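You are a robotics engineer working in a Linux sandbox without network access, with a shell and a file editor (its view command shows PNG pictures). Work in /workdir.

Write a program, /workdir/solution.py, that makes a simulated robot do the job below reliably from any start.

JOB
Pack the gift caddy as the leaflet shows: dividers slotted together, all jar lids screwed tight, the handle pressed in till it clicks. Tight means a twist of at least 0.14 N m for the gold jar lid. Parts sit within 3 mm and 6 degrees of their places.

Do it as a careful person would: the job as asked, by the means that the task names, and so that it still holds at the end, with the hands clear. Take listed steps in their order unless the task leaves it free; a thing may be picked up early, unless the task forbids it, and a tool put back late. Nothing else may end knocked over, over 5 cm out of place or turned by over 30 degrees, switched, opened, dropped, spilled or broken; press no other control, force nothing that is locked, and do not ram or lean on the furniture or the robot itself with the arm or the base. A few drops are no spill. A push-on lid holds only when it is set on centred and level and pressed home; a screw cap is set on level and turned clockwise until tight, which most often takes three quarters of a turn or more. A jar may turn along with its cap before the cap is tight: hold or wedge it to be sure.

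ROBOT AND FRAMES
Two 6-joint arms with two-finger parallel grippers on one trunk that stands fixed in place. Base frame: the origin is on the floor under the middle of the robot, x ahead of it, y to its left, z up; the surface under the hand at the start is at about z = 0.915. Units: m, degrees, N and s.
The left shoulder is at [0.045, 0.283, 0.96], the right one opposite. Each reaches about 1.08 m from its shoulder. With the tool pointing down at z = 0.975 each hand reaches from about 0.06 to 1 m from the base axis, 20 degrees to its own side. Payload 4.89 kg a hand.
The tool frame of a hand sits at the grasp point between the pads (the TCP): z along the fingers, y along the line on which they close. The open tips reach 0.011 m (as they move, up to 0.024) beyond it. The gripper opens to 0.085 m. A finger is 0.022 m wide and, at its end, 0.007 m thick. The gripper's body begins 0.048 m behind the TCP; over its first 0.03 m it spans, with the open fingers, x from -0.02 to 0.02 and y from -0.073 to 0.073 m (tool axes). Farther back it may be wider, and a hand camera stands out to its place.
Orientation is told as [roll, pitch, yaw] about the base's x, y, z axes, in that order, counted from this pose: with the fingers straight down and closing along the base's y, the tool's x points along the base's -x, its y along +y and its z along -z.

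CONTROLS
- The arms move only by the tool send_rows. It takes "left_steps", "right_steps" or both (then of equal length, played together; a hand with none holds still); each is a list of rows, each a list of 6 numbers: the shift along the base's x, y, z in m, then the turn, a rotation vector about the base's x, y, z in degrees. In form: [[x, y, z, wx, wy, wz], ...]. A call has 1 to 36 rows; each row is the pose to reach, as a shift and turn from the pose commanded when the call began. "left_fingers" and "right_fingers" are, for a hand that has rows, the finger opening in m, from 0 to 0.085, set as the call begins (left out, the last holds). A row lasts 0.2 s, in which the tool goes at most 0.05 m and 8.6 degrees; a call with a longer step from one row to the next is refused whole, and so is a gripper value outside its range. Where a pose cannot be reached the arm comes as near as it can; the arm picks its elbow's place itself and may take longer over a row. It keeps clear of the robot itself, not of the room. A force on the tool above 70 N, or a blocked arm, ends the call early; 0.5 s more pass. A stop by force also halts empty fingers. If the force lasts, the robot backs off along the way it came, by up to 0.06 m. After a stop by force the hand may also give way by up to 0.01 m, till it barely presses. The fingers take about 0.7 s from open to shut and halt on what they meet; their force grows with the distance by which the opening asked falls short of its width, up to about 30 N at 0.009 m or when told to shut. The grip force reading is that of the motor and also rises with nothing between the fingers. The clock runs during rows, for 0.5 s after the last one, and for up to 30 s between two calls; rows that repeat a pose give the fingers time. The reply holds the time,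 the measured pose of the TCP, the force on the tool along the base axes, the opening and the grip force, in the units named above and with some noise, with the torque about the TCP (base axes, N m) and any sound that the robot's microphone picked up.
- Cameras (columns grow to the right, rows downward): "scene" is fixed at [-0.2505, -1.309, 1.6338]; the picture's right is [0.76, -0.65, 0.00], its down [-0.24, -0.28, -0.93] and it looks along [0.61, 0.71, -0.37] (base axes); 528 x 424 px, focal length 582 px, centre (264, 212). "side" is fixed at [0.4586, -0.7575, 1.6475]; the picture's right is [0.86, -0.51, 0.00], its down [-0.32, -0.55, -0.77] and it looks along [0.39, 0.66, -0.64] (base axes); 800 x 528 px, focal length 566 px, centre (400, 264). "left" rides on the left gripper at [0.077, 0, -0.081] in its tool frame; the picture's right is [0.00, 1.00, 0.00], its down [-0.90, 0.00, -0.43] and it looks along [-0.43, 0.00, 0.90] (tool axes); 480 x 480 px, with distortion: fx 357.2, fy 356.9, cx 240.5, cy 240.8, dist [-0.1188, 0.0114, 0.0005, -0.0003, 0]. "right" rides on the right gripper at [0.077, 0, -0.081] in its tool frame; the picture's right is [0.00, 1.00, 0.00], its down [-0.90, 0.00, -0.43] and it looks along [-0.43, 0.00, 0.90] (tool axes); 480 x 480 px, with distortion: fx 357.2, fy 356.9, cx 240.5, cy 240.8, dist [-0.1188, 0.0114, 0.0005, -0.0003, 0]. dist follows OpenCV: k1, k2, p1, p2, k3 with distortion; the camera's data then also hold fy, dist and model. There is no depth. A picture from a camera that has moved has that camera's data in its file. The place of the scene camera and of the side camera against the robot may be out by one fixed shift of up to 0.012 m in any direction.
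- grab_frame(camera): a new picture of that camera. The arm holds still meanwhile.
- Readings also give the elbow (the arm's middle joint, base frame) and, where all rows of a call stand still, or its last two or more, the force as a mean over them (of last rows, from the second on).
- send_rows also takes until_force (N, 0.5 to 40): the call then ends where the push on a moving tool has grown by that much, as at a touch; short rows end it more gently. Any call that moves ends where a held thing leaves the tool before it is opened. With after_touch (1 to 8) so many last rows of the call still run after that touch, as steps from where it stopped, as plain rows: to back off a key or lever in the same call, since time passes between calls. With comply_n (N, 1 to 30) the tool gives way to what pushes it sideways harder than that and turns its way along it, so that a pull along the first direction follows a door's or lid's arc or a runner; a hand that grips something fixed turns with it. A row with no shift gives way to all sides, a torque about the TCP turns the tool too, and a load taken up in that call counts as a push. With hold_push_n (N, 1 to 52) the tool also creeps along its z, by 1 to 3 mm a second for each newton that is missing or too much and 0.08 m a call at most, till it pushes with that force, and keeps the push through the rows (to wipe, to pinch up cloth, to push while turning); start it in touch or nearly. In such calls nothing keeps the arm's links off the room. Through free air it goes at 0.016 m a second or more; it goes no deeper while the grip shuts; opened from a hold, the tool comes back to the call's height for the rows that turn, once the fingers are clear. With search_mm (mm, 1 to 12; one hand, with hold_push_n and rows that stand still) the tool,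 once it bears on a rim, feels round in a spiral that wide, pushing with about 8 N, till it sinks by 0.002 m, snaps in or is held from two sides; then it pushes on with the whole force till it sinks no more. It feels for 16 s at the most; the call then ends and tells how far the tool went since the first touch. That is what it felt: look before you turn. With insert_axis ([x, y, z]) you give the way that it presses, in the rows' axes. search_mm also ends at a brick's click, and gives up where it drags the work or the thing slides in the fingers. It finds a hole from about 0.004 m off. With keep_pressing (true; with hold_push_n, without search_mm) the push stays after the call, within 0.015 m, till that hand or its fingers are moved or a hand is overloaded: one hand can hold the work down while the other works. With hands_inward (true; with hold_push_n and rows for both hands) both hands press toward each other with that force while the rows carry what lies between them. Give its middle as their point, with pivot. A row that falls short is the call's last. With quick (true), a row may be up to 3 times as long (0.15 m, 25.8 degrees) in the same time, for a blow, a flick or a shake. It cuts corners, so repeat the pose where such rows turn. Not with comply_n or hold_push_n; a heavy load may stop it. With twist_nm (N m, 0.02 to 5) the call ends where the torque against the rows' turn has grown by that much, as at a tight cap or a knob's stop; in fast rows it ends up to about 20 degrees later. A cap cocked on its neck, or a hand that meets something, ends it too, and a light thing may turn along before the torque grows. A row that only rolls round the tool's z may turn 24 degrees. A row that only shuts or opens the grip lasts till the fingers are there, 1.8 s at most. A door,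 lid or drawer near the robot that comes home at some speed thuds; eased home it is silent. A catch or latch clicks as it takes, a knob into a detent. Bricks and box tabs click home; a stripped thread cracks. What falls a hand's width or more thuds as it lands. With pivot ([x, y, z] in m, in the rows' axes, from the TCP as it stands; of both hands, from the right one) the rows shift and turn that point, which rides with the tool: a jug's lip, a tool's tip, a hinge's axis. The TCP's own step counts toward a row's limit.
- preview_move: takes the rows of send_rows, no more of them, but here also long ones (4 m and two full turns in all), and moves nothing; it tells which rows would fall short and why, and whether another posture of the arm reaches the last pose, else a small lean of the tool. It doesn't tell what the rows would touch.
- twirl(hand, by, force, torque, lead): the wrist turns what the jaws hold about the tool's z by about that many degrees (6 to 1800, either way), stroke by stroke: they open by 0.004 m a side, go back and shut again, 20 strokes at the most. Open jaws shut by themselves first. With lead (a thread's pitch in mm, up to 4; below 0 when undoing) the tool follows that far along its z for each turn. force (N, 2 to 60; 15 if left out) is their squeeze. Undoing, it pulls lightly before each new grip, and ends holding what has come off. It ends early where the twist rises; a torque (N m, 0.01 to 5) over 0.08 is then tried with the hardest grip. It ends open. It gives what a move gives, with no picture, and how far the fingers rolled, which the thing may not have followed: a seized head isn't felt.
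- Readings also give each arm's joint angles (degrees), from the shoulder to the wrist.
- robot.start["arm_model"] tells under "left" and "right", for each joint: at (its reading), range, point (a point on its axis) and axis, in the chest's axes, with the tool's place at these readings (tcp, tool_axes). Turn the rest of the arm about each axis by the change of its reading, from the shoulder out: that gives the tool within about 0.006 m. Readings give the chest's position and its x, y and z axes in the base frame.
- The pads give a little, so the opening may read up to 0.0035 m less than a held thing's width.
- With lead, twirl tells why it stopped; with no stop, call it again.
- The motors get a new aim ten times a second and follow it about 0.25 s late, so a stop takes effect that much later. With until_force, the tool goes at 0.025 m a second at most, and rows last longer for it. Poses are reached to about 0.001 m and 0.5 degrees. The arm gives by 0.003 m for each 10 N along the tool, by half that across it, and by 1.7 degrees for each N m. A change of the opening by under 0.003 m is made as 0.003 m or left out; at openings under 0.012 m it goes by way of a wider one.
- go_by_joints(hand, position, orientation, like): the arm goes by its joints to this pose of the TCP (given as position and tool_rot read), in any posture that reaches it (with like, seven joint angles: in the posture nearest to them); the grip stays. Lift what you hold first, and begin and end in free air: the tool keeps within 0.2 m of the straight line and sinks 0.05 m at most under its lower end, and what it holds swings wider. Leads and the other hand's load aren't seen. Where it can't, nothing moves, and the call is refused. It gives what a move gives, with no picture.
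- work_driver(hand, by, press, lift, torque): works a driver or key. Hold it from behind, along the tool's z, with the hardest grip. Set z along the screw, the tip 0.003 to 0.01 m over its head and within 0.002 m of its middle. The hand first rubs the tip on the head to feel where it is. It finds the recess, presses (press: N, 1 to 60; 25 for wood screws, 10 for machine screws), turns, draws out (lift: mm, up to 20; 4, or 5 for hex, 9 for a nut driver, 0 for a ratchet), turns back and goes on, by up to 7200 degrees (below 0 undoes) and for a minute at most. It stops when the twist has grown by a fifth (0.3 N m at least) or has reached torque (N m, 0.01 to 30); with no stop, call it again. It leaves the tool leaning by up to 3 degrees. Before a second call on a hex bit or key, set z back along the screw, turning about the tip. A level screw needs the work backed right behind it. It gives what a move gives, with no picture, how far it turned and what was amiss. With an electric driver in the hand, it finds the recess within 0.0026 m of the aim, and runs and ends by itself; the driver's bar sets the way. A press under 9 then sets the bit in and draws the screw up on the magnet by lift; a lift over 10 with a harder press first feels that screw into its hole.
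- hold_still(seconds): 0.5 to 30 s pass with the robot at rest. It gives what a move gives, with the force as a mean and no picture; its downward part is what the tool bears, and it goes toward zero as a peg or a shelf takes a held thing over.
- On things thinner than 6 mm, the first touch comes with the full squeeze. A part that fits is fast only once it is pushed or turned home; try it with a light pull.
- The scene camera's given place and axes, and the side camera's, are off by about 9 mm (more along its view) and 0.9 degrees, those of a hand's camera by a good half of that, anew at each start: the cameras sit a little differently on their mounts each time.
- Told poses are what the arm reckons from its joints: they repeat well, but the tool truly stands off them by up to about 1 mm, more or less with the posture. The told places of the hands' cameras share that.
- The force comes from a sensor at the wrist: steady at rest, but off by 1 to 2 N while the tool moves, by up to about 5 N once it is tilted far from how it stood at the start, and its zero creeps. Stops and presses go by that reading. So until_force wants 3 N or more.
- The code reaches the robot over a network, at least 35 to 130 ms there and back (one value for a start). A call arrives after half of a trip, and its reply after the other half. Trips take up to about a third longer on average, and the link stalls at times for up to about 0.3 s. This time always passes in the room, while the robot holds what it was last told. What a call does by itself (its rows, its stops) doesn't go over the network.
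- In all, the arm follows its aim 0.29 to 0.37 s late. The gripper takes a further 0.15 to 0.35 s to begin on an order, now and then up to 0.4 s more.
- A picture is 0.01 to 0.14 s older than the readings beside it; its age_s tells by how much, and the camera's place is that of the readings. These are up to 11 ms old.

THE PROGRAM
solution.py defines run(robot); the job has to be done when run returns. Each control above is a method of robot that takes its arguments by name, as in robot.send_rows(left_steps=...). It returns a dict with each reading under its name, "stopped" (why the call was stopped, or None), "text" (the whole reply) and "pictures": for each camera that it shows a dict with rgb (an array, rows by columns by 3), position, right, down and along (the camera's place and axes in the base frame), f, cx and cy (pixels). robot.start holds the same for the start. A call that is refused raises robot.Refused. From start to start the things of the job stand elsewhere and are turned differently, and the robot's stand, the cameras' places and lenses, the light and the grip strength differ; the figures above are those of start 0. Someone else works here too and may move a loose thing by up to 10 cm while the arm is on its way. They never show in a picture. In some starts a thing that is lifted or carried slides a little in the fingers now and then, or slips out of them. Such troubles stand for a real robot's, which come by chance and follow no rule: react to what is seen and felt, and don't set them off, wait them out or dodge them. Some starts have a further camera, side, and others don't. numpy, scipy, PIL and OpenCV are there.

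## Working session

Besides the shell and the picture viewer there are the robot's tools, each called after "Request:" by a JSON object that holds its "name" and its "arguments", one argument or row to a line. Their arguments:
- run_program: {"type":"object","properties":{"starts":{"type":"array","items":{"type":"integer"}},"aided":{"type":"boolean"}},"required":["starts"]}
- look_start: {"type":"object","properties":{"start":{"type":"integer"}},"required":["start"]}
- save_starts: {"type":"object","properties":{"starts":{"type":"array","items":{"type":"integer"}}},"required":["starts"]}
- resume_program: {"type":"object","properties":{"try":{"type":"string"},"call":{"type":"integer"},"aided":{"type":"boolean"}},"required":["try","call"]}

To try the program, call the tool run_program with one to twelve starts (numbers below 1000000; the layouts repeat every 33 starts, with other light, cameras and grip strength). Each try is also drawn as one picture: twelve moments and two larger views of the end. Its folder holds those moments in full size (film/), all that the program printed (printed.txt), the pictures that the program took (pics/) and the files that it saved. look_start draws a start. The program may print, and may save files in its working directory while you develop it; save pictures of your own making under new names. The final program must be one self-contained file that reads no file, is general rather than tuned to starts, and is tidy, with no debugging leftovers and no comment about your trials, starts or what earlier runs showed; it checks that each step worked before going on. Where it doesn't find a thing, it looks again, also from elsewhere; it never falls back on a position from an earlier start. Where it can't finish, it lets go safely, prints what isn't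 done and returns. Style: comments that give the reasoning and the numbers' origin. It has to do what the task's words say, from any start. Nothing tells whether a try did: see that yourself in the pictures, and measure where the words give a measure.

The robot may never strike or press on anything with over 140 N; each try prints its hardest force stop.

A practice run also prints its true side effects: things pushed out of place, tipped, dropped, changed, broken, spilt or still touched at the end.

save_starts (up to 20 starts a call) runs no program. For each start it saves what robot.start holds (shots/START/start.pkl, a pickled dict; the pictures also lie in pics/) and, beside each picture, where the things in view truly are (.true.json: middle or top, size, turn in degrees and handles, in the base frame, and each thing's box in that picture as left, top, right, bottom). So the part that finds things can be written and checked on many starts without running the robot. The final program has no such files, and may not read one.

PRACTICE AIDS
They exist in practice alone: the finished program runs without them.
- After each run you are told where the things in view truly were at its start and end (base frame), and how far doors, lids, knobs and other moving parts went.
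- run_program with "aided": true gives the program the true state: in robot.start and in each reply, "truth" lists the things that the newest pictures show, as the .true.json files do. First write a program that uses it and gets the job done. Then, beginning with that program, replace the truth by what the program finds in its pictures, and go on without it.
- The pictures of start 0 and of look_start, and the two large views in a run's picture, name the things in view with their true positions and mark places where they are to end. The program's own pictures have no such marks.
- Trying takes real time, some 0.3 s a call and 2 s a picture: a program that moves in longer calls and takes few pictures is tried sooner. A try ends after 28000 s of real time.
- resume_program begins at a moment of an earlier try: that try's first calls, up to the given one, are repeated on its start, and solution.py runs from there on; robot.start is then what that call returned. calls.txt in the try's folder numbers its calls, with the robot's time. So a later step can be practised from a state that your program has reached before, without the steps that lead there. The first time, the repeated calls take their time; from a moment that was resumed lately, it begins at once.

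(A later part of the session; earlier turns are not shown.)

View /workdir/tmp/a.png

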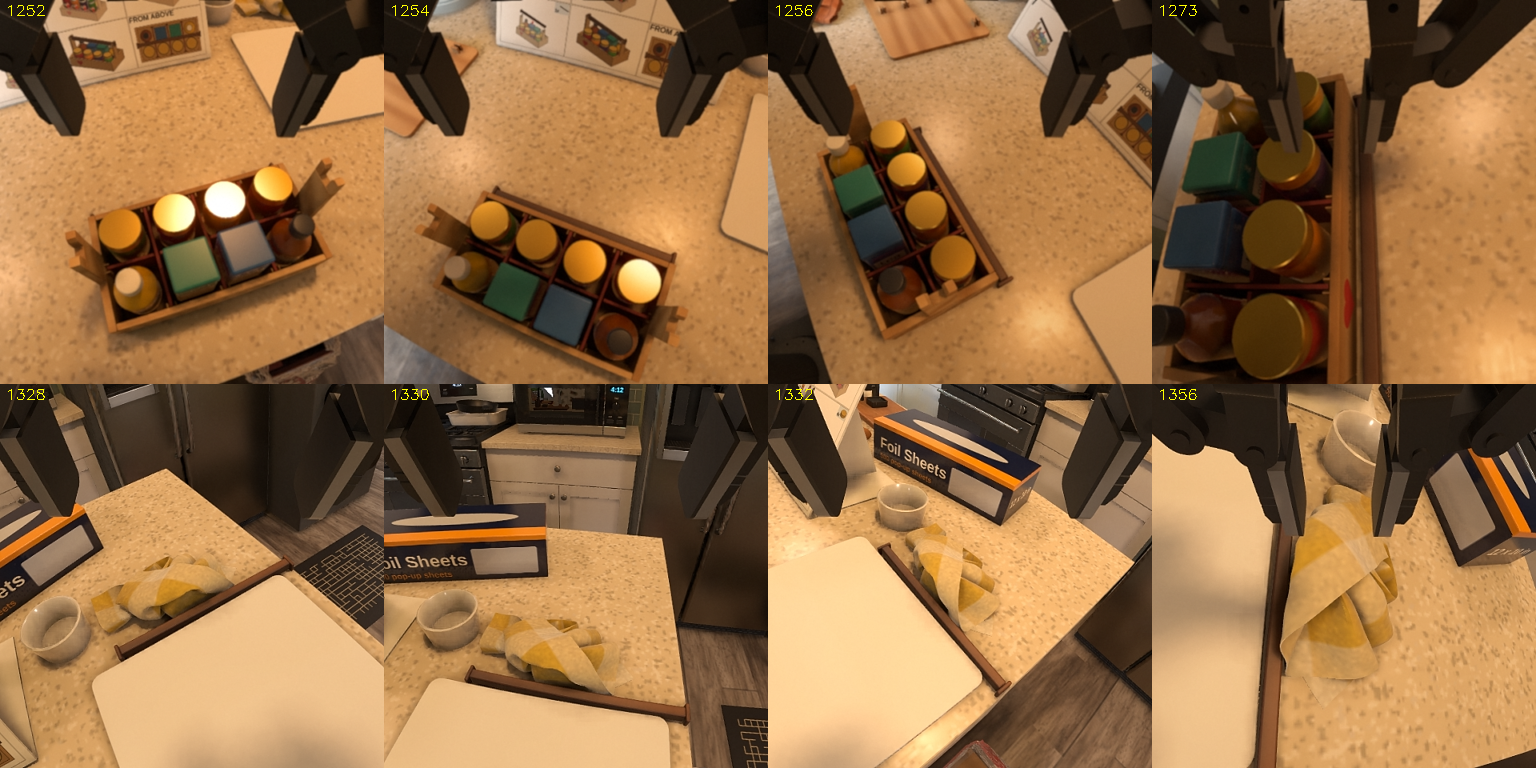

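```bash
cd /workdir; wc -l dev/p*.py; cat build.sh
```

```text
   310 dev/p10_motion.py
   200 dev/p20_view.py
   157 dev/p30_shapes.py
   115 dev/p40_fit.py
   152 dev/p50_search.py
   173 dev/p60_parts.py
   335 dev/p70_scene.py
   309 dev/p80_hands.py
   286 dev/p90_job.py
  2037 total
#!/bin/bash
# build.sh [final | LAST [RESUME] [EXTRA]]
cd /workdir
if [ "$1" = final ]; then cat dev/p[0-9]*.py | grep -v -E '^\s*(say|note)\(' | python -c "import sys,re;print(re.sub(r'\n{4,}','\n\n\n',sys.stdin.read()).strip())" > solution.py; else
(cat dev/p[0-9]*.py; echo "LAST=${1:-99}; RESUME='$2'"; cat dev/z_dev.py; [ -n "$3" ] && cat $3) > solution.py; fi
python -c "import ast;ast.parse(open('solution.py').read())"
```

```bash
cd /workdir; cp tmp/final_041.py solution.py; cat dev/p60_parts.py
```

```text
# ---------------------------------------------------------------------------------------------
# The parts, their places in the caddy, and how the hand may hold them
# ---------------------------------------------------------------------------------------------

BOARD = COUNTER + 0.009     # top of the board and of the tray on which the parts are laid out


@lru_cache(None)
def hand_shape(width_mm):
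    """The hand in its tool frame: pads, fingers, links, body, wrist and camera. The sizes are the
    task's, and those of the fingers' backs as the cameras show them."""
    w, tip = width_mm / 2, 1000 * tip_reach(width_mm / 1000)
    links = 61 + 12 * width_mm / 85
    return Boxes(mirrored((-11, 11, w, w + 6.5, tip - 8.5, tip), (-11, 11, w, w + 12, tip - 36, tip - 8.5),
                          (-19, 19, w, w + 24, tip - 42, tip - 36), (-19, 19, w, w + 36, -48, tip - 42),
                          (-20, 20, -links, links, -78, -48), (-45, 45, -45, 45, -240, -78))
                 + [(45, 102, -25, 25, -125, -72)], 0.05)


Hold = namedtuple("Hold", "pose width cost")       # the tool in the part's frame, and the width gripped


def grips(width, tips, yaws, leans, cost=0.0, beyond=0.0):
    """Holds with the finger tips' middle at one of `tips` (mm) or so far beyond it, the hand
    turned by a yaw and leaned about the line on which the fingers close."""
    found = []
    for tip, yaw, lean in itertools.product(tips, yaws, leans):
        R = tool(yaw) @ turn([0, lean, 0])
        found.append(Hold(Pose(vec(*tip) / 1000 + R[:, 2] * (beyond - tip_reach(width)), R), width, cost))
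    return found


def all_round(width, tips, yaws, beyond):
    """Holds from every side, for a part that may lie any way. Deeper ones are safer."""
    return [hold for k, depth in enumerate(beyond) for hold in grips(width, tips, yaws, range(-180, 180, 9), k, depth)]


def edgewise(x):
    """Holds on a divider that lies flat: by its long edges, x mm off its middle, tips flush with its far face."""
    found = []
    for end, face, way in itertools.product((-1, 1), repeat=3):
        R = np.array([[way * face, 0, 0], [0, 0, -way], [0, face, 0]], float).T
        found.append(Hold(Pose(vec(end * x / 1000, face * (0.0015 - tip_reach(0.042)), 0.021), R), 0.042, 0))
    return found


class Part:
    """One thing of the job. `seat` is its place in the caddy's frame (x, y, z in mm, and yaw),
    `period` the turn after which it looks the same (0: round). With `holds` it can be packed;
    when it has fallen, `rescues` serve to set it right and `passes` to hand it to the other hand."""

    def __init__(self, name, shape, colour, seat, period, holds, rescues=(), passes=()):
        self.name, self.shape, self.colour = name, shape, colour
        self.seat = Pose(vec(*seat[:3]) / 1000, about_z(seat[3]))
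        self.period, self.holds, self.rescues, self.passes = period, holds, rescues, passes
        self.body = JAR_GLASS if shape is JAR else shape
        self.slim = shape in (LONG, SHORT, HANDLE)
        # The rating from which it counts as seen lies midway between what it gets and what other
        # things get: round gold spots and long dark edges are common on a kitchen counter.
        self.enough = 0.45 if shape is LID else 0.33 if shape in (HANDLE, CADDY) else 0.22
        self.pose = None            # in the base frame, once found
        self.sure = False           # whether nothing has happened to it since
        self.missed = False         # whether the last search failed; then a weaker match will do
        self.origin = None          # where it was last taken from
        self.mirages = []           # places where a closer look did not show it
        self.blocked = []           # places where the hand's body met something on the way to it
        self.packed = self.done = False     # let go at its place; finished and checked there
        self.fault = None           # why it is not done
        self.jar = None             # for a lid: the jar that it goes on,
        self.turned = 0.0           # how far it has been screwed down,
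        self.tight = False          # and whether that was to the end

    @property
    def handled(self):
        return self.origin is not None

    @property
    def flat(self):
        """Whether it is a divider that lies on its face."""
        return self.shape in (LONG, SHORT) and abs(self.pose.R[2, 1]) > 0.8

    @property
    def gape(self):
        """How much wider than a hold the fingers open to come down on it. At its seat, or flat, it is
        known to 1 mm, and the next part or the board's edge may be close by."""
        return 0.009 if self.packed or self.flat else 0.016

    def solid(self):
        """Points all over it, to keep the hand clear of."""
        return self.pose(np.r_[self.body.faces, self.body.points])

    def lowest(self, pose):
        return pose(self.body.hull)[:, 2].min()

    def spins(self):
        return [Pose(np.zeros(3), about_z(yaw)) for yaw in range(0, 360, self.period or 10)]

    def seats(self):
        return [self.seat @ spin for spin in self.spins()]

    def reversed(self, pose):
        """The pose turned end over end."""
        return pose.turned(180 * pose.R[:, 1], pose(self.shape.middle))

    def tipped(self, angle):
        """Its pose over the origin when it is tipped by an angle and touches the level z = 0."""
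        pose = Pose(np.zeros(3), turn([angle, 0, 0]))
        return pose.moved(-pose(self.shape.middle) * [1, 1, 0] - self.lowest(pose) * UP)

    def rests(self):
        """The ways in which it usually lies on a level, upright first."""
        return [self.tipped(angle) for angle in {CADDY: [0], LID: [0, 180][:1 + self.handled]}.get(self.shape, [0, 90])]


def leaflet_parts():
    """The parts in the leaflet's order. Seen from the heart's side, x runs to the right; the cells
    are 60 mm squares, and each aim lies between a cell's middle and that of its clear space."""
    every, leans = range(0, 360, 10), (0, -8, 8, -16, 16, -24, 24)
    long = ([hold for x in (0, -40, 40, -80, 80) for hold in grips(0.003, [(x, 0, 24)], (0, 180), leans, abs(x) / 40)],
            all_round(0.003, [(x, 0, 21) for x in (-105, -80, -30, 30, 80, 105)], (0, 180), (0, -0.008)), edgewise(45))
    # A short divider is held off its middle, where the fingers pass the long one and the uprights.
    short = (grips(0.003, [(-37, 0, 24), (37, 0, 24)], (0, 180), leans),
             all_round(0.003, [(x, 0, 21) for x in (-45, -20, 20, 45)], (0, 180), (0, -0.008)), edgewise(37))
    # Between packed neighbours, a tin is held so high that only the thin ends of the fingers pass them.
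    tin = (grips(0.047, [(0, 0, 55)], every[::9], leans) + grips(0.047, [(0, 0, 66.5)], every[::9], (0,), 2),
           all_round(0.044, [(0, 0, 42), (0, 0, 20)], every[::9], (0.012, 0.004)))
    bottle = (grips(0.0236, [(0, 0, 77)], every, leans),
              all_round(0.0456, [(0, 0, 38), (0, 0, 18)], every, (0.012, 0.007)))
    jar = (grips(0.0395, [(0, 0, 55.5)], every, leans),
           all_round(0.047, [(0, 0, 35), (0, 0, 18)], every, (0.012, 0.007)))
    rim = (grips(0.046, [(0, 0, 3.5)], every, leans),
           all_round(0.046, [(0, 0, 6), (0, 0, -1)], every, (0.005,)), all_round(0.046, [(0, 0, -1)], every, (0.005,)))
    # The handle lies far out, where the hand has to lean about it; it then rolls to fit the pads.
    bar = [Hold(hold.pose.turned([lean, 0, 0], vec(0, 0, 0.007)).moved(abs(lean) * 0.00015 * UP),
                hold.width, abs(lean) / 8)
           for hold in grips(0.012, [(0, 0, 3)], (0, 180), (0,)) for lean in range(-25, 26, 5)]
    rolled = [Hold(hold.pose.turned([roll, 0, 0], HANDLE.middle),
                   0.0135 if roll % 180 else 0.012, abs(hold.pose.p[0]) * 30)
              for hold in grips(0.012, [(x, 0, 3) for x in (-60, -30, 0, 30, 60)], (0, 180), leans)
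              for roll in (0, 90, 270)]
    xs = (-90.4, -30, 30, 90.4)
    parts = [
        Part("long divider", LONG, "card", (0, 0, 8, 0), 180, *long),
        *[Part(f"short divider {k + 1}", SHORT, "card", (x, 0, 8, 90), 180, *short)
          for k, x in enumerate((-60, 0, 60))],
        Part("cocoa tin", TIN, "cocoa", (xs[2], 30.4, 8, 0), 90, *tin),
        Part("tea tin", TIN, "tea", (xs[1], 30.4, 8, 0), 90, *tin),
        Part("maple syrup", BOTTLE, "maple", (xs[0], 30.4, 8, 0), 0, *bottle),
        Part("honey", BOTTLE, "honey", (xs[3], 30.4, 8, 0), 0, *bottle),
        *[Part(f"{jam} jar", JAR, jam, (x, -30.4, 8, 0), 0, *jar)
          for jam, x in zip(("strawberry", "apricot", "blueberry", "mint"), xs)],
        *[Part(f"lid {k + 1}", LID, "gold", (x, -30.4, 64.5, 0), 0, *rim) for k, x in enumerate(xs)],
        Part("handle", HANDLE, "walnut", (0, 0, 117.5, 0), 180, bar, rolled),
    ]
    for under, lid in zip(parts[8:12], parts[12:16]):
        lid.jar = under
    return parts


def caddy_part():
    """The caddy is held by a long wall, between two ribs."""
    walls = grips(0.0066, [(x, y, 24) for x in (-30, 30) for y in (-63.5, 63.5)], (0, 180), (0, -10, 10))
    return Part("caddy", CADDY, "pine", (0, 0, 0, 0), 360, walls)


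def heart_share(pose, views):
    """How red the spot is where the caddy's heart would be; None if no view faces that wall."""
    spot = pose(vec(*[(x, -0.0668, z) for x in np.linspace(-0.076, -0.064, 4) for z in (0.021, 0.026, 0.031)]))
    shares = [view.likeness("heart", view.project(spot)).mean() for view in views
              if unit(spot.mean(0) - view.p) @ pose.R[:, 1] > 0.2 and view.sees(spot).all()]
    return max(shares, default=None)
```

```bash
cd /workdir; cat dev/p80_hands.py
```

```text
# ---------------------------------------------------------------------------------------------
# Taking, carrying and setting down
# ---------------------------------------------------------------------------------------------

LOW = BOARD + 0.025         # a load this high passes the board's clips and the tray's edge
WRIST = vec(0, 0, -0.08)    # the widest part of the hand, in the tool frame
SNUG = 9.0                  # the cost of a plan whose fingers graze something,
TIGHT = 35.0                # and of one whose fingers have to push it 6 mm aside

Plan = namedtuple("Plan", "arm hold goal")


class Hands(Scene):
    def obstacles(self, *but):
        return np.concatenate([np.zeros((0, 3))] + [o.solid() for o in self.known() if o not in but])

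    def room(self, arm, pose, width, points, floor=COUNTER):
        """Distance from the hand and the wrist at a pose to the nearest of the points, or 4 mm more
        than to the floor, whose height is known well. The wrist's housing is 0.066 m in radius."""
        hand = hand_shape(round(1000 * width))
        near = pose.local(points[np.linalg.norm(points - pose([0, 0, -0.05]), axis=1) < 0.135])
        gaps = [pose(hand.hull)[:, 2].min() - floor + 0.004, *hand.distance(near)]
        for end in arm.posture(pose)[2] if slant(pose) > 30 else ():
            gaps.append(np.linalg.norm(points - end, axis=1).min(initial=end[2] - COUNTER) - 0.066 - 0.015)
        return min(gaps)

    def crowding(self, *args):
        """A cost that starts where less than 6 mm of room are left."""
        return (max(0.006 - self.room(*args), 0) / 0.002) ** 2

    def plan(self, part, holds, goals, arms=None, limit=TIGHT):
        """Chooses the arm, the hold and one of the part's equivalent goals: within reach, as upright
        as may be, and with room for the hand both where it is taken and where it is let go.
        Gives None if that costs more than the limit."""
        points, floor = self.obstacles(part, part.jar), min(part.lowest(part.pose), BOARD)
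        takes, ends = [], {}
        for arm, hold in itertools.product(arms or self.arms.values(), holds):
            at = part.pose @ hold.pose
            if slant(at) < 65.5 and arm.reaches(at) and arm.reaches(at.moved(0.025 * UP)):
                shy = sum(12 * np.exp(-np.sum((at(WRIST) - p) ** 2) / 0.05 ** 2) for p in part.blocked)
                awkward = (arm.posture(at)[1] / 100) ** 2 + (4 * at.R[2, 1]) ** 2 + 3 * (arm is not self.arm_for(at.p))
                takes.append((hold.cost + shy + awkward + slant(at) / 8, arm, hold))
        best = limit, None, None, None
        downs = np.array([goal.R[2] for goal in goals])
        for cost, arm, hold in sorted(takes, key=lambda take: take[0]):
            if cost < best[0]:
                cost += self.crowding(arm, part.pose @ hold.pose, hold.width + part.gape, points, floor)
            if cost >= best[0]:
                continue
            # Only a part that is handed over ends up in a level hand.
            for k in np.flatnonzero(downs @ hold.pose.R[:, 2] < (0.1 if holds is part.passes else -0.5)):
                at = goals[k] @ hold.pose
                key = arm.name, *np.round(at.p, 3), *np.round(at.R.ravel(), 2)     # round parts repeat them
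                if key not in ends:
                    reached = arm.reaches(at) and arm.reaches(at.moved(0.1 * UP))
                    ends[key] = ((arm.posture(at)[1] / 130) ** 2 + (slant(at) / 30) ** 2
                                 + self.crowding(arm, at, hold.width + 0.006, points) if reached else np.inf)
                best = min(best, (cost + ends[key], arm, hold, goals[k]), key=lambda b: b[0])
        say(best[1] and ("plan", part.name, round(best[0], 2), best[1].name, np.round(np.r_[yaw_and_lean((part.pose @ best[2].pose).R)]), np.round(np.r_[yaw_and_lean((best[3] @ best[2].pose).R)]), round(best[3].tilt)))
        return Plan(*best[1:]) if best[1] else None

    def travel(self, arm, goal, fingers=None):
        """Takes the empty hand up, across and down."""
        if np.linalg.norm((goal.p - arm.p)[:2]) > 0.01 or arm.aim.gap(goal)[1] > 10:
            self.rise(arm)
            arm.go(arm.within_reach(goal.moved(max(OVER_ALL - goal.p[2], 0) * UP)), fingers=fingers)
        if arm.aim.gap(goal)[0] > 0.001 or arm.aim.gap(goal)[1] > 1:
            arm.go(goal, fingers=fingers)

    def carry(self, arm, place, by=None):
        """Takes the load to a place, by way of another if one is given, and only as high as the
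        things on the way call for, so that a slip would be a short fall."""
        part, points = arm.load, self.obstacles(arm.load)
        goal, turned = place @ arm.held.inverse, (by or place) @ arm.held.inverse

        def at_height(pose, z):
            return arm.within_reach(Pose([*pose.p[:2], z], pose.R))

        def clear(pose):
            at = pose @ arm.held
            near = at.local(points[np.linalg.norm(points - at(part.body.middle), axis=1) < part.body.radius + 0.02])
            return (part.body.distance(near) > 0.012).all() and self.room(arm, pose, arm.gripped, points, BOARD) > 0.008

        def needed(pose):
            z = pose.p[2] + LOW - part.lowest(pose @ arm.held)
            while not clear(at_height(pose, z)) and z < OVER_ALL + 0.08:
                z += 0.005
            return z

        # It turns only after a third of the way, clear of what stands behind the parts.
        stops = [arm.aim, arm.aim.moved((turned.p - arm.aim.p) / 3), turned] + [goal] * (by is not None)
        stops = [Pose([*stop.p[:2], arm.aim.p[2]], stop.R) for stop in stops]
        track = [arm.aim] + [pose for a, b in zip(stops, stops[1:]) for pose in arm.line(a, b, step=0.025)]
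        heights = [needed(pose) for pose in track]
        corners = [arm.aim, *[at_height(pose, max(heights[max(k - 1, 0):k + 2])) for k, pose in enumerate(track)], goal]
        poses = []
        for a, b in zip(corners, corners[1:]):
            steep = abs(a.p[2] - b.p[2]) > 0.012
            poses += arm.line(a, b, step=0.016) if steep or a.gap(b)[1] > 8 or a.gap(b)[0] > 0.04 else [b]
        arm.arrive(goal, arm.follow(poses))

    def grip(self, arm, part, hold):
        """Comes down on the part along the fingers and shuts them."""
        at = part.pose @ hold.pose
        flat = part.slim and any(hold is edge for edge in part.passes)
        if flat:
            # With one long edge on the board, a divider slopes by 12 degrees or more. The tips get lowest
            # beside it at 11 degrees (9 mm in 42 + 6.5), with one on the board and one on the counter.
            slope = np.degrees(np.arcsin(at.R[2, 1]))
            lower_edge = at([0, -np.sign(slope) * hold.width / 2, tip_reach(hold.width)])
            at = at.turned((slope - np.clip(slope, -11, 11)) * at.R[:, 0], lower_edge)
            hold = hold._replace(pose=part.pose.inverse @ at)
        # A flat divider leaves the tips only 3 mm, so they feel for what it lies on. With one end
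        # on the board, that may be 9 mm from where the pictures put it.
        down = at.R[:, 2]
        last = at.moved(-0.01 * flat * down)
        arm.fingers(hold.width + part.gape)
        if arm.feel(at.moved(-0.025 * down), 0.02, 5) is not None or (arm.feel(last, 0.004) or 0) > 0.002:
            part.blocked.append(at(WRIST))
            raise Trouble(f"the way to the {part.name} is blocked")
        if flat:
            late = tip_reach(hold.width) - tip_reach(hold.width + part.gape)    # what they stretch by in shutting
            arm.feel(at.moved((late + 0.012) * down), 0.001)
            say("floor", (arm.p - at.p) * 1000)
            climb = part.gape / 2 * abs(at.R[2, 1])     # and what the lower one would rise by
            arm.go(arm.pose.moved(-(late - climb - 0.0005) * down))
        # Asking for 9 mm less gives the full squeeze; an edge gets the least there is.
        asked = max(hold.width - (0.004 if flat else 0.012), 0)
        arm.gripped = arm.fingers(asked)
        say("grip", part.name, arm.gripped, "t", self.link.reply["t"])
        if not max(hold.width - 0.0045, asked + 0.0012) < arm.gripped < hold.width + 0.003:
            arm.fingers(hold.width + part.gape)
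            part.blocked.append(at(WRIST))
            raise Trouble(f"the {part.name} could not be gripped")
        arm.load, arm.held, part.origin = part, arm.pose.inverse @ part.pose, part.pose
        # The pads draw the part into their middle and square to them.
        square = hold.pose.inverse
        if any(hold is usual for usual in part.holds) and part.shape is HANDLE:
            square = Pose(square.p * [1, 0, 1], tool(yaw_and_lean(hold.pose.R)[0]).T)
        arm.held = square.moved((arm.held.p - square.p) * [0, 0, not flat])

    def take(self, part, plan, giver=None):
        """Grips the part as planned, after a fresh look at it."""
        if plan is None:
            raise Trouble(f"there is no room to take the {part.name}")
        arm, hold, _ = plan
        if not giver and (part.pose.p - self.other(arm).p)[1] * arm.side < 0.3:
            self.stand_aside(self.other(arm))
        at = part.pose @ hold.pose
        over = at.moved(max(0.1, OVER_ALL - 0.025 - at.p[2]) * UP)
        self.travel(arm, arm.within_reach(over.moved(-0.025 * at.R[:, 2] * [1, 1, 0])), hold.width + part.gape)
        # One view tells height and tilt poorly, so these are kept unless the part leans on something.
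        rise, tilt = (0.0002, 0.05) if np.abs(part.pose.R[2]).max() > 0.9995 else (0.002, 3)
        if giver:
            pose = self.confirm(arm, part, arm.picture(), (0.005, 0.005, rise, tilt, tilt, 4), [self.hand_cover(giver)])
        else:
            pose = self.confirm(arm, part, arm.picture(), (0.003, 0.003, rise, tilt, tilt, 2))
        if pose is None:
            raise Trouble(f"the {part.name} is not where it was")
        if part.slim and pose.tilt < 35:
            pose = pose.moved((part.pose.p - pose.p) @ pose.R[:, 0] * pose.R[:, 0])     # nor does it show its ends well
        part.pose = pose
        self.grip(arm, part, hold)
        part.mirages = []
        return plan

    def release(self, arm):
        """Opens the fingers by 3 mm a side, which fits between the packed parts, and backs off."""
        arm.let_go(max(arm.gripped + 0.007, 0.014))
        arm.go(arm.pose.moved(-0.025 * arm.R[:, 2]), step=0.01)

    def set_down(self, arm, place):
        """Sets the load down on the counter or the board and lets go of it there."""
        self.carry(arm, place.moved((LOW + 0.005 - COUNTER) * UP))
        goal = place @ arm.held.inverse
        spare = goal(hand_shape(round(1000 * arm.gripped)).hull)[:, 2].min() - COUNTER - 0.002
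        if arm.feel(goal.moved(max(0.006, -spare) * UP), 0.005) is None:
            arm.feel(goal.moved(max(-0.012, -spare) * UP), 0.0015)
        self.release(arm)
        self.rise(arm)

    def see_load(self, arm, views):
        """Measures how the load sits in the hand. The pads leave it free only to slide between
        them and to swing about the line on which they close. The pictures tell that to about
        2 mm and 2.5 degrees (1 degree for a long part), so less than that counts as nothing."""
        part, more = arm.load, [self.hand_cover(arm)]
        pads = Pose(arm.pose([0, 0, tip_reach(arm.width) - 0.007]), arm.R)
        pose, rating = self.rate_widely(part, part.pose, views, (0.001, 0.0003, 0.005, 0.1, 6, 0.1), more, pads, 12)
        if part.slim:
            pose = lengthwise(part.shape, pose, views, self.covers(part, pose) + more, 0.012)
        if rating < 0.12:
            raise Trouble(f"the {part.name} does not sit right in the hand")
        change = pose @ part.pose.inverse
        (x, _, z), swing = pads.local(change(pads.p)), rotvec(change.R) @ arm.R[:, 1]
        say("held", part.name, f"r={rating:.2f}", np.round([1000 * x, 1000 * z, swing], 1))
        if abs(swing) > (1.3 if part.slim else 3.5) or np.hypot(x, z) > 0.003:
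            part.pose = varied(part.pose, pads, vec(x, 0, z, 0, swing, 0))
        elif part.slim:
            part.pose = varied(part.pose, pads, vec(x, 0, z, 0, 0, 0))
        note(part, part.pose, rating, "held")
        arm.held = arm.pose.inverse @ part.pose

    def free_spots(self, arm, part):
        """Places on the arm's side of the bare strip of counter, the nearest with room all round first."""
        points = self.obstacles(part)
        spots = [vec(x, arm.side * y, COUNTER) for x in (0.56, 0.62) for y in (0.26, 0.32, 0.38)]
        return sorted(spots, key=lambda spot: np.linalg.norm(spot - part.pose.p)
                      + 10 * max(0.1 - np.linalg.norm(points - spot, axis=1).min(), 0))

    def shove(self, part):
        """Moves a flat divider away from what keeps the fingers from its edges, by a push on one end.
        That end follows the tips up to 20 degrees to the side, which is as far as their friction goes."""
        arm, points = self.arm_for(part.pose.p), self.obstacles(part)
        middle, spot = part.pose(part.shape.middle), np.mean(self.free_spots(arm, part), axis=0)
        pushes = []
        for end, side, yaw in itertools.product((0, 180), (1, -1), (90, -90)):
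            along, way, across = (heading(part.pose.yaw + end + side * angle) for angle in (0, 20, 90))
            tips = middle - (part.shape.radius + 0.012) * along + 0.008 * across
            start = Pose(tips + tip_reach(0) * UP, tool(part.pose.yaw + yaw))
            if all(arm.reaches(start.moved(s * way)) and self.room(arm, start.moved(s * way), 0, points) > 0.002
                   and part.body.distance(part.pose.moved(0.85 * s * along).local(points)).min() > 0
                   for s in (0, 0.03, 0.06, 0.09)):
                pushes.append((start, 0.09 * way))
        if not pushes:
            return
        start, way = min(pushes, key=lambda push: np.linalg.norm(middle + push[1] - spot))
        self.stand_aside(self.other(arm))
        self.travel(arm, start.moved(0.03 * UP), 0)
        arm.feel(Pose([*start.p[:2], COUNTER + tip_reach(0) - 0.003], start.R), 0.002)
        arm.feel(arm.aim.moved(way), 0.005, 6)
        say("shove", way, (arm.p - start.p) * 1000, arm.force)
        part.pose = part.pose.moved(0.8 * (arm.p - start.p) * [1, 1, 0])
        arm.go(arm.pose.moved(0.02 * UP), step=0.005)
        self.find(part)
        part.blocked = [part.pose(part.shape.middle) + 0.6 * way + 0.1 * UP]    # the far end is no freer than before

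    def set_right(self, part):
        """Sets a part that cannot be packed as it lies on its foot at a free spot. The hand turns it
        by 120 degrees at most, so from upside down it is laid or toppled onto its side first, and
        a lid is only brought to where there is room to take it for a hand-over."""
        nearer = self.arm_for(part.pose.p)
        halfway = {LID: (180,), HANDLE: (45,), LONG: (30, 150), SHORT: (30, 150)}.get(part.shape, (90,))
        for angle, arm in itertools.product((0, *halfway), (nearer, self.other(nearer))):
            spot = self.free_spots(arm, part)[0] + 0.008 * UP * bool(angle)
            goals = [Pose(spot, about_z(yaw)) @ part.tipped(angle) @ spin
                     for yaw in range(0, 360, 20) for spin in part.spins()[:None if angle % 180 else 1]]
            plan = self.plan(part, part.rescues, goals, [arm])
            if plan:
                break
        arm, _, goal = self.take(part, plan)
        self.set_down(arm, goal)
        if angle:
            self.find(part)
        else:
            part.pose = Pose([*part.pose.p[:2], COUNTER], about_z(part.pose.yaw))

    def meetings(self, part, giver):
        """Where a part is handed over: beside the caddy, within reach of the taking hand from above,
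        and high enough for the wrist of the giving hand, which is level, to clear the counter.
        A lid that lay upside down is still tipped by 40 degrees there, toward the taking arm."""
        if part.slim:       # the second place brings a hold on its far end within the giver's reach
            meetings = [Pose([0.57, -giver.side * y, 1.10], about_z(90)) for y in (0.2, 0.16)]
        else:
            meetings = [Pose([0.57, giver.side * 0.2, 1.10], about_z(-giver.side * 55) @ turn([0, 40, 0]))]
        return [meeting @ spin for meeting in meetings for spin in part.spins()]

    def hand_over(self, part, plan, goals):
        """Turns a flat divider or a lid that lies upside down further than one hand can."""
        giver, _, meeting = self.take(part, plan)
        level = meeting @ giver.held.inverse
        self.stand_aside(self.other(giver))
        self.carry(giver, Pose(level.p, tool(yaw_and_lean(level.R)[0])) @ giver.held)
        giver.go(level)
        # The taking fingers close across the giving ones, and on a divider's other half.
        given = part.pose.inverse @ giver.pose
        holds = [hold for hold in part.holds if abs(hold.pose.R[:, 1] @ given.R[:, 1]) < 0.2
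                 and (not part.slim or hold.pose.p[0] * np.sign(given.p[0]) < -0.02)]
        plan = self.take(part, self.plan(part, holds, goals, [self.other(giver)]), giver)
        giver.let_go(giver.gripped + 0.018)
        giver.go(giver.aim.moved(-0.08 * giver.R[:, 2]), step=0.02)
        giver.go(Pose(giver.aim.p + [0, giver.side * 0.3, 0.08], giver.aim.R))
        self.stand_aside(giver)
        part.origin = Pose(self.free_spots(plan.arm, part)[0], about_z(part.pose.yaw))
        return plan

    def pass_plan(self, part):
        """How to take a part for a hand-over; None unless it lies flat or upside down and there is room."""
        giver = self.arm_for(part.pose.p)
        if part.passes and part.pose.tilt > 60:
            return self.plan(part, part.passes, self.meetings(part, giver), [giver])
        return None

    def pick_up(self, part, goals):
        """Gets the part into a hand the right way up for one of the goals, however it lies."""
        if part.flat and part.lowest(part.pose) < BOARD + 0.005:
            failures = sum(np.linalg.norm((p - part.pose(part.shape.middle))[:2]) < 0.07 for p in part.blocked)
            if failures > 1 or not self.pass_plan(part):        # neither half can be taken
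                self.shove(part)
        for _ in range(3):
            plan = self.plan(part, part.holds, goals)
            if plan:
                break
            plan = self.pass_plan(part)
            if plan:
                return self.hand_over(part, plan, goals)
            self.set_right(part)
        return self.take(part, plan)
```

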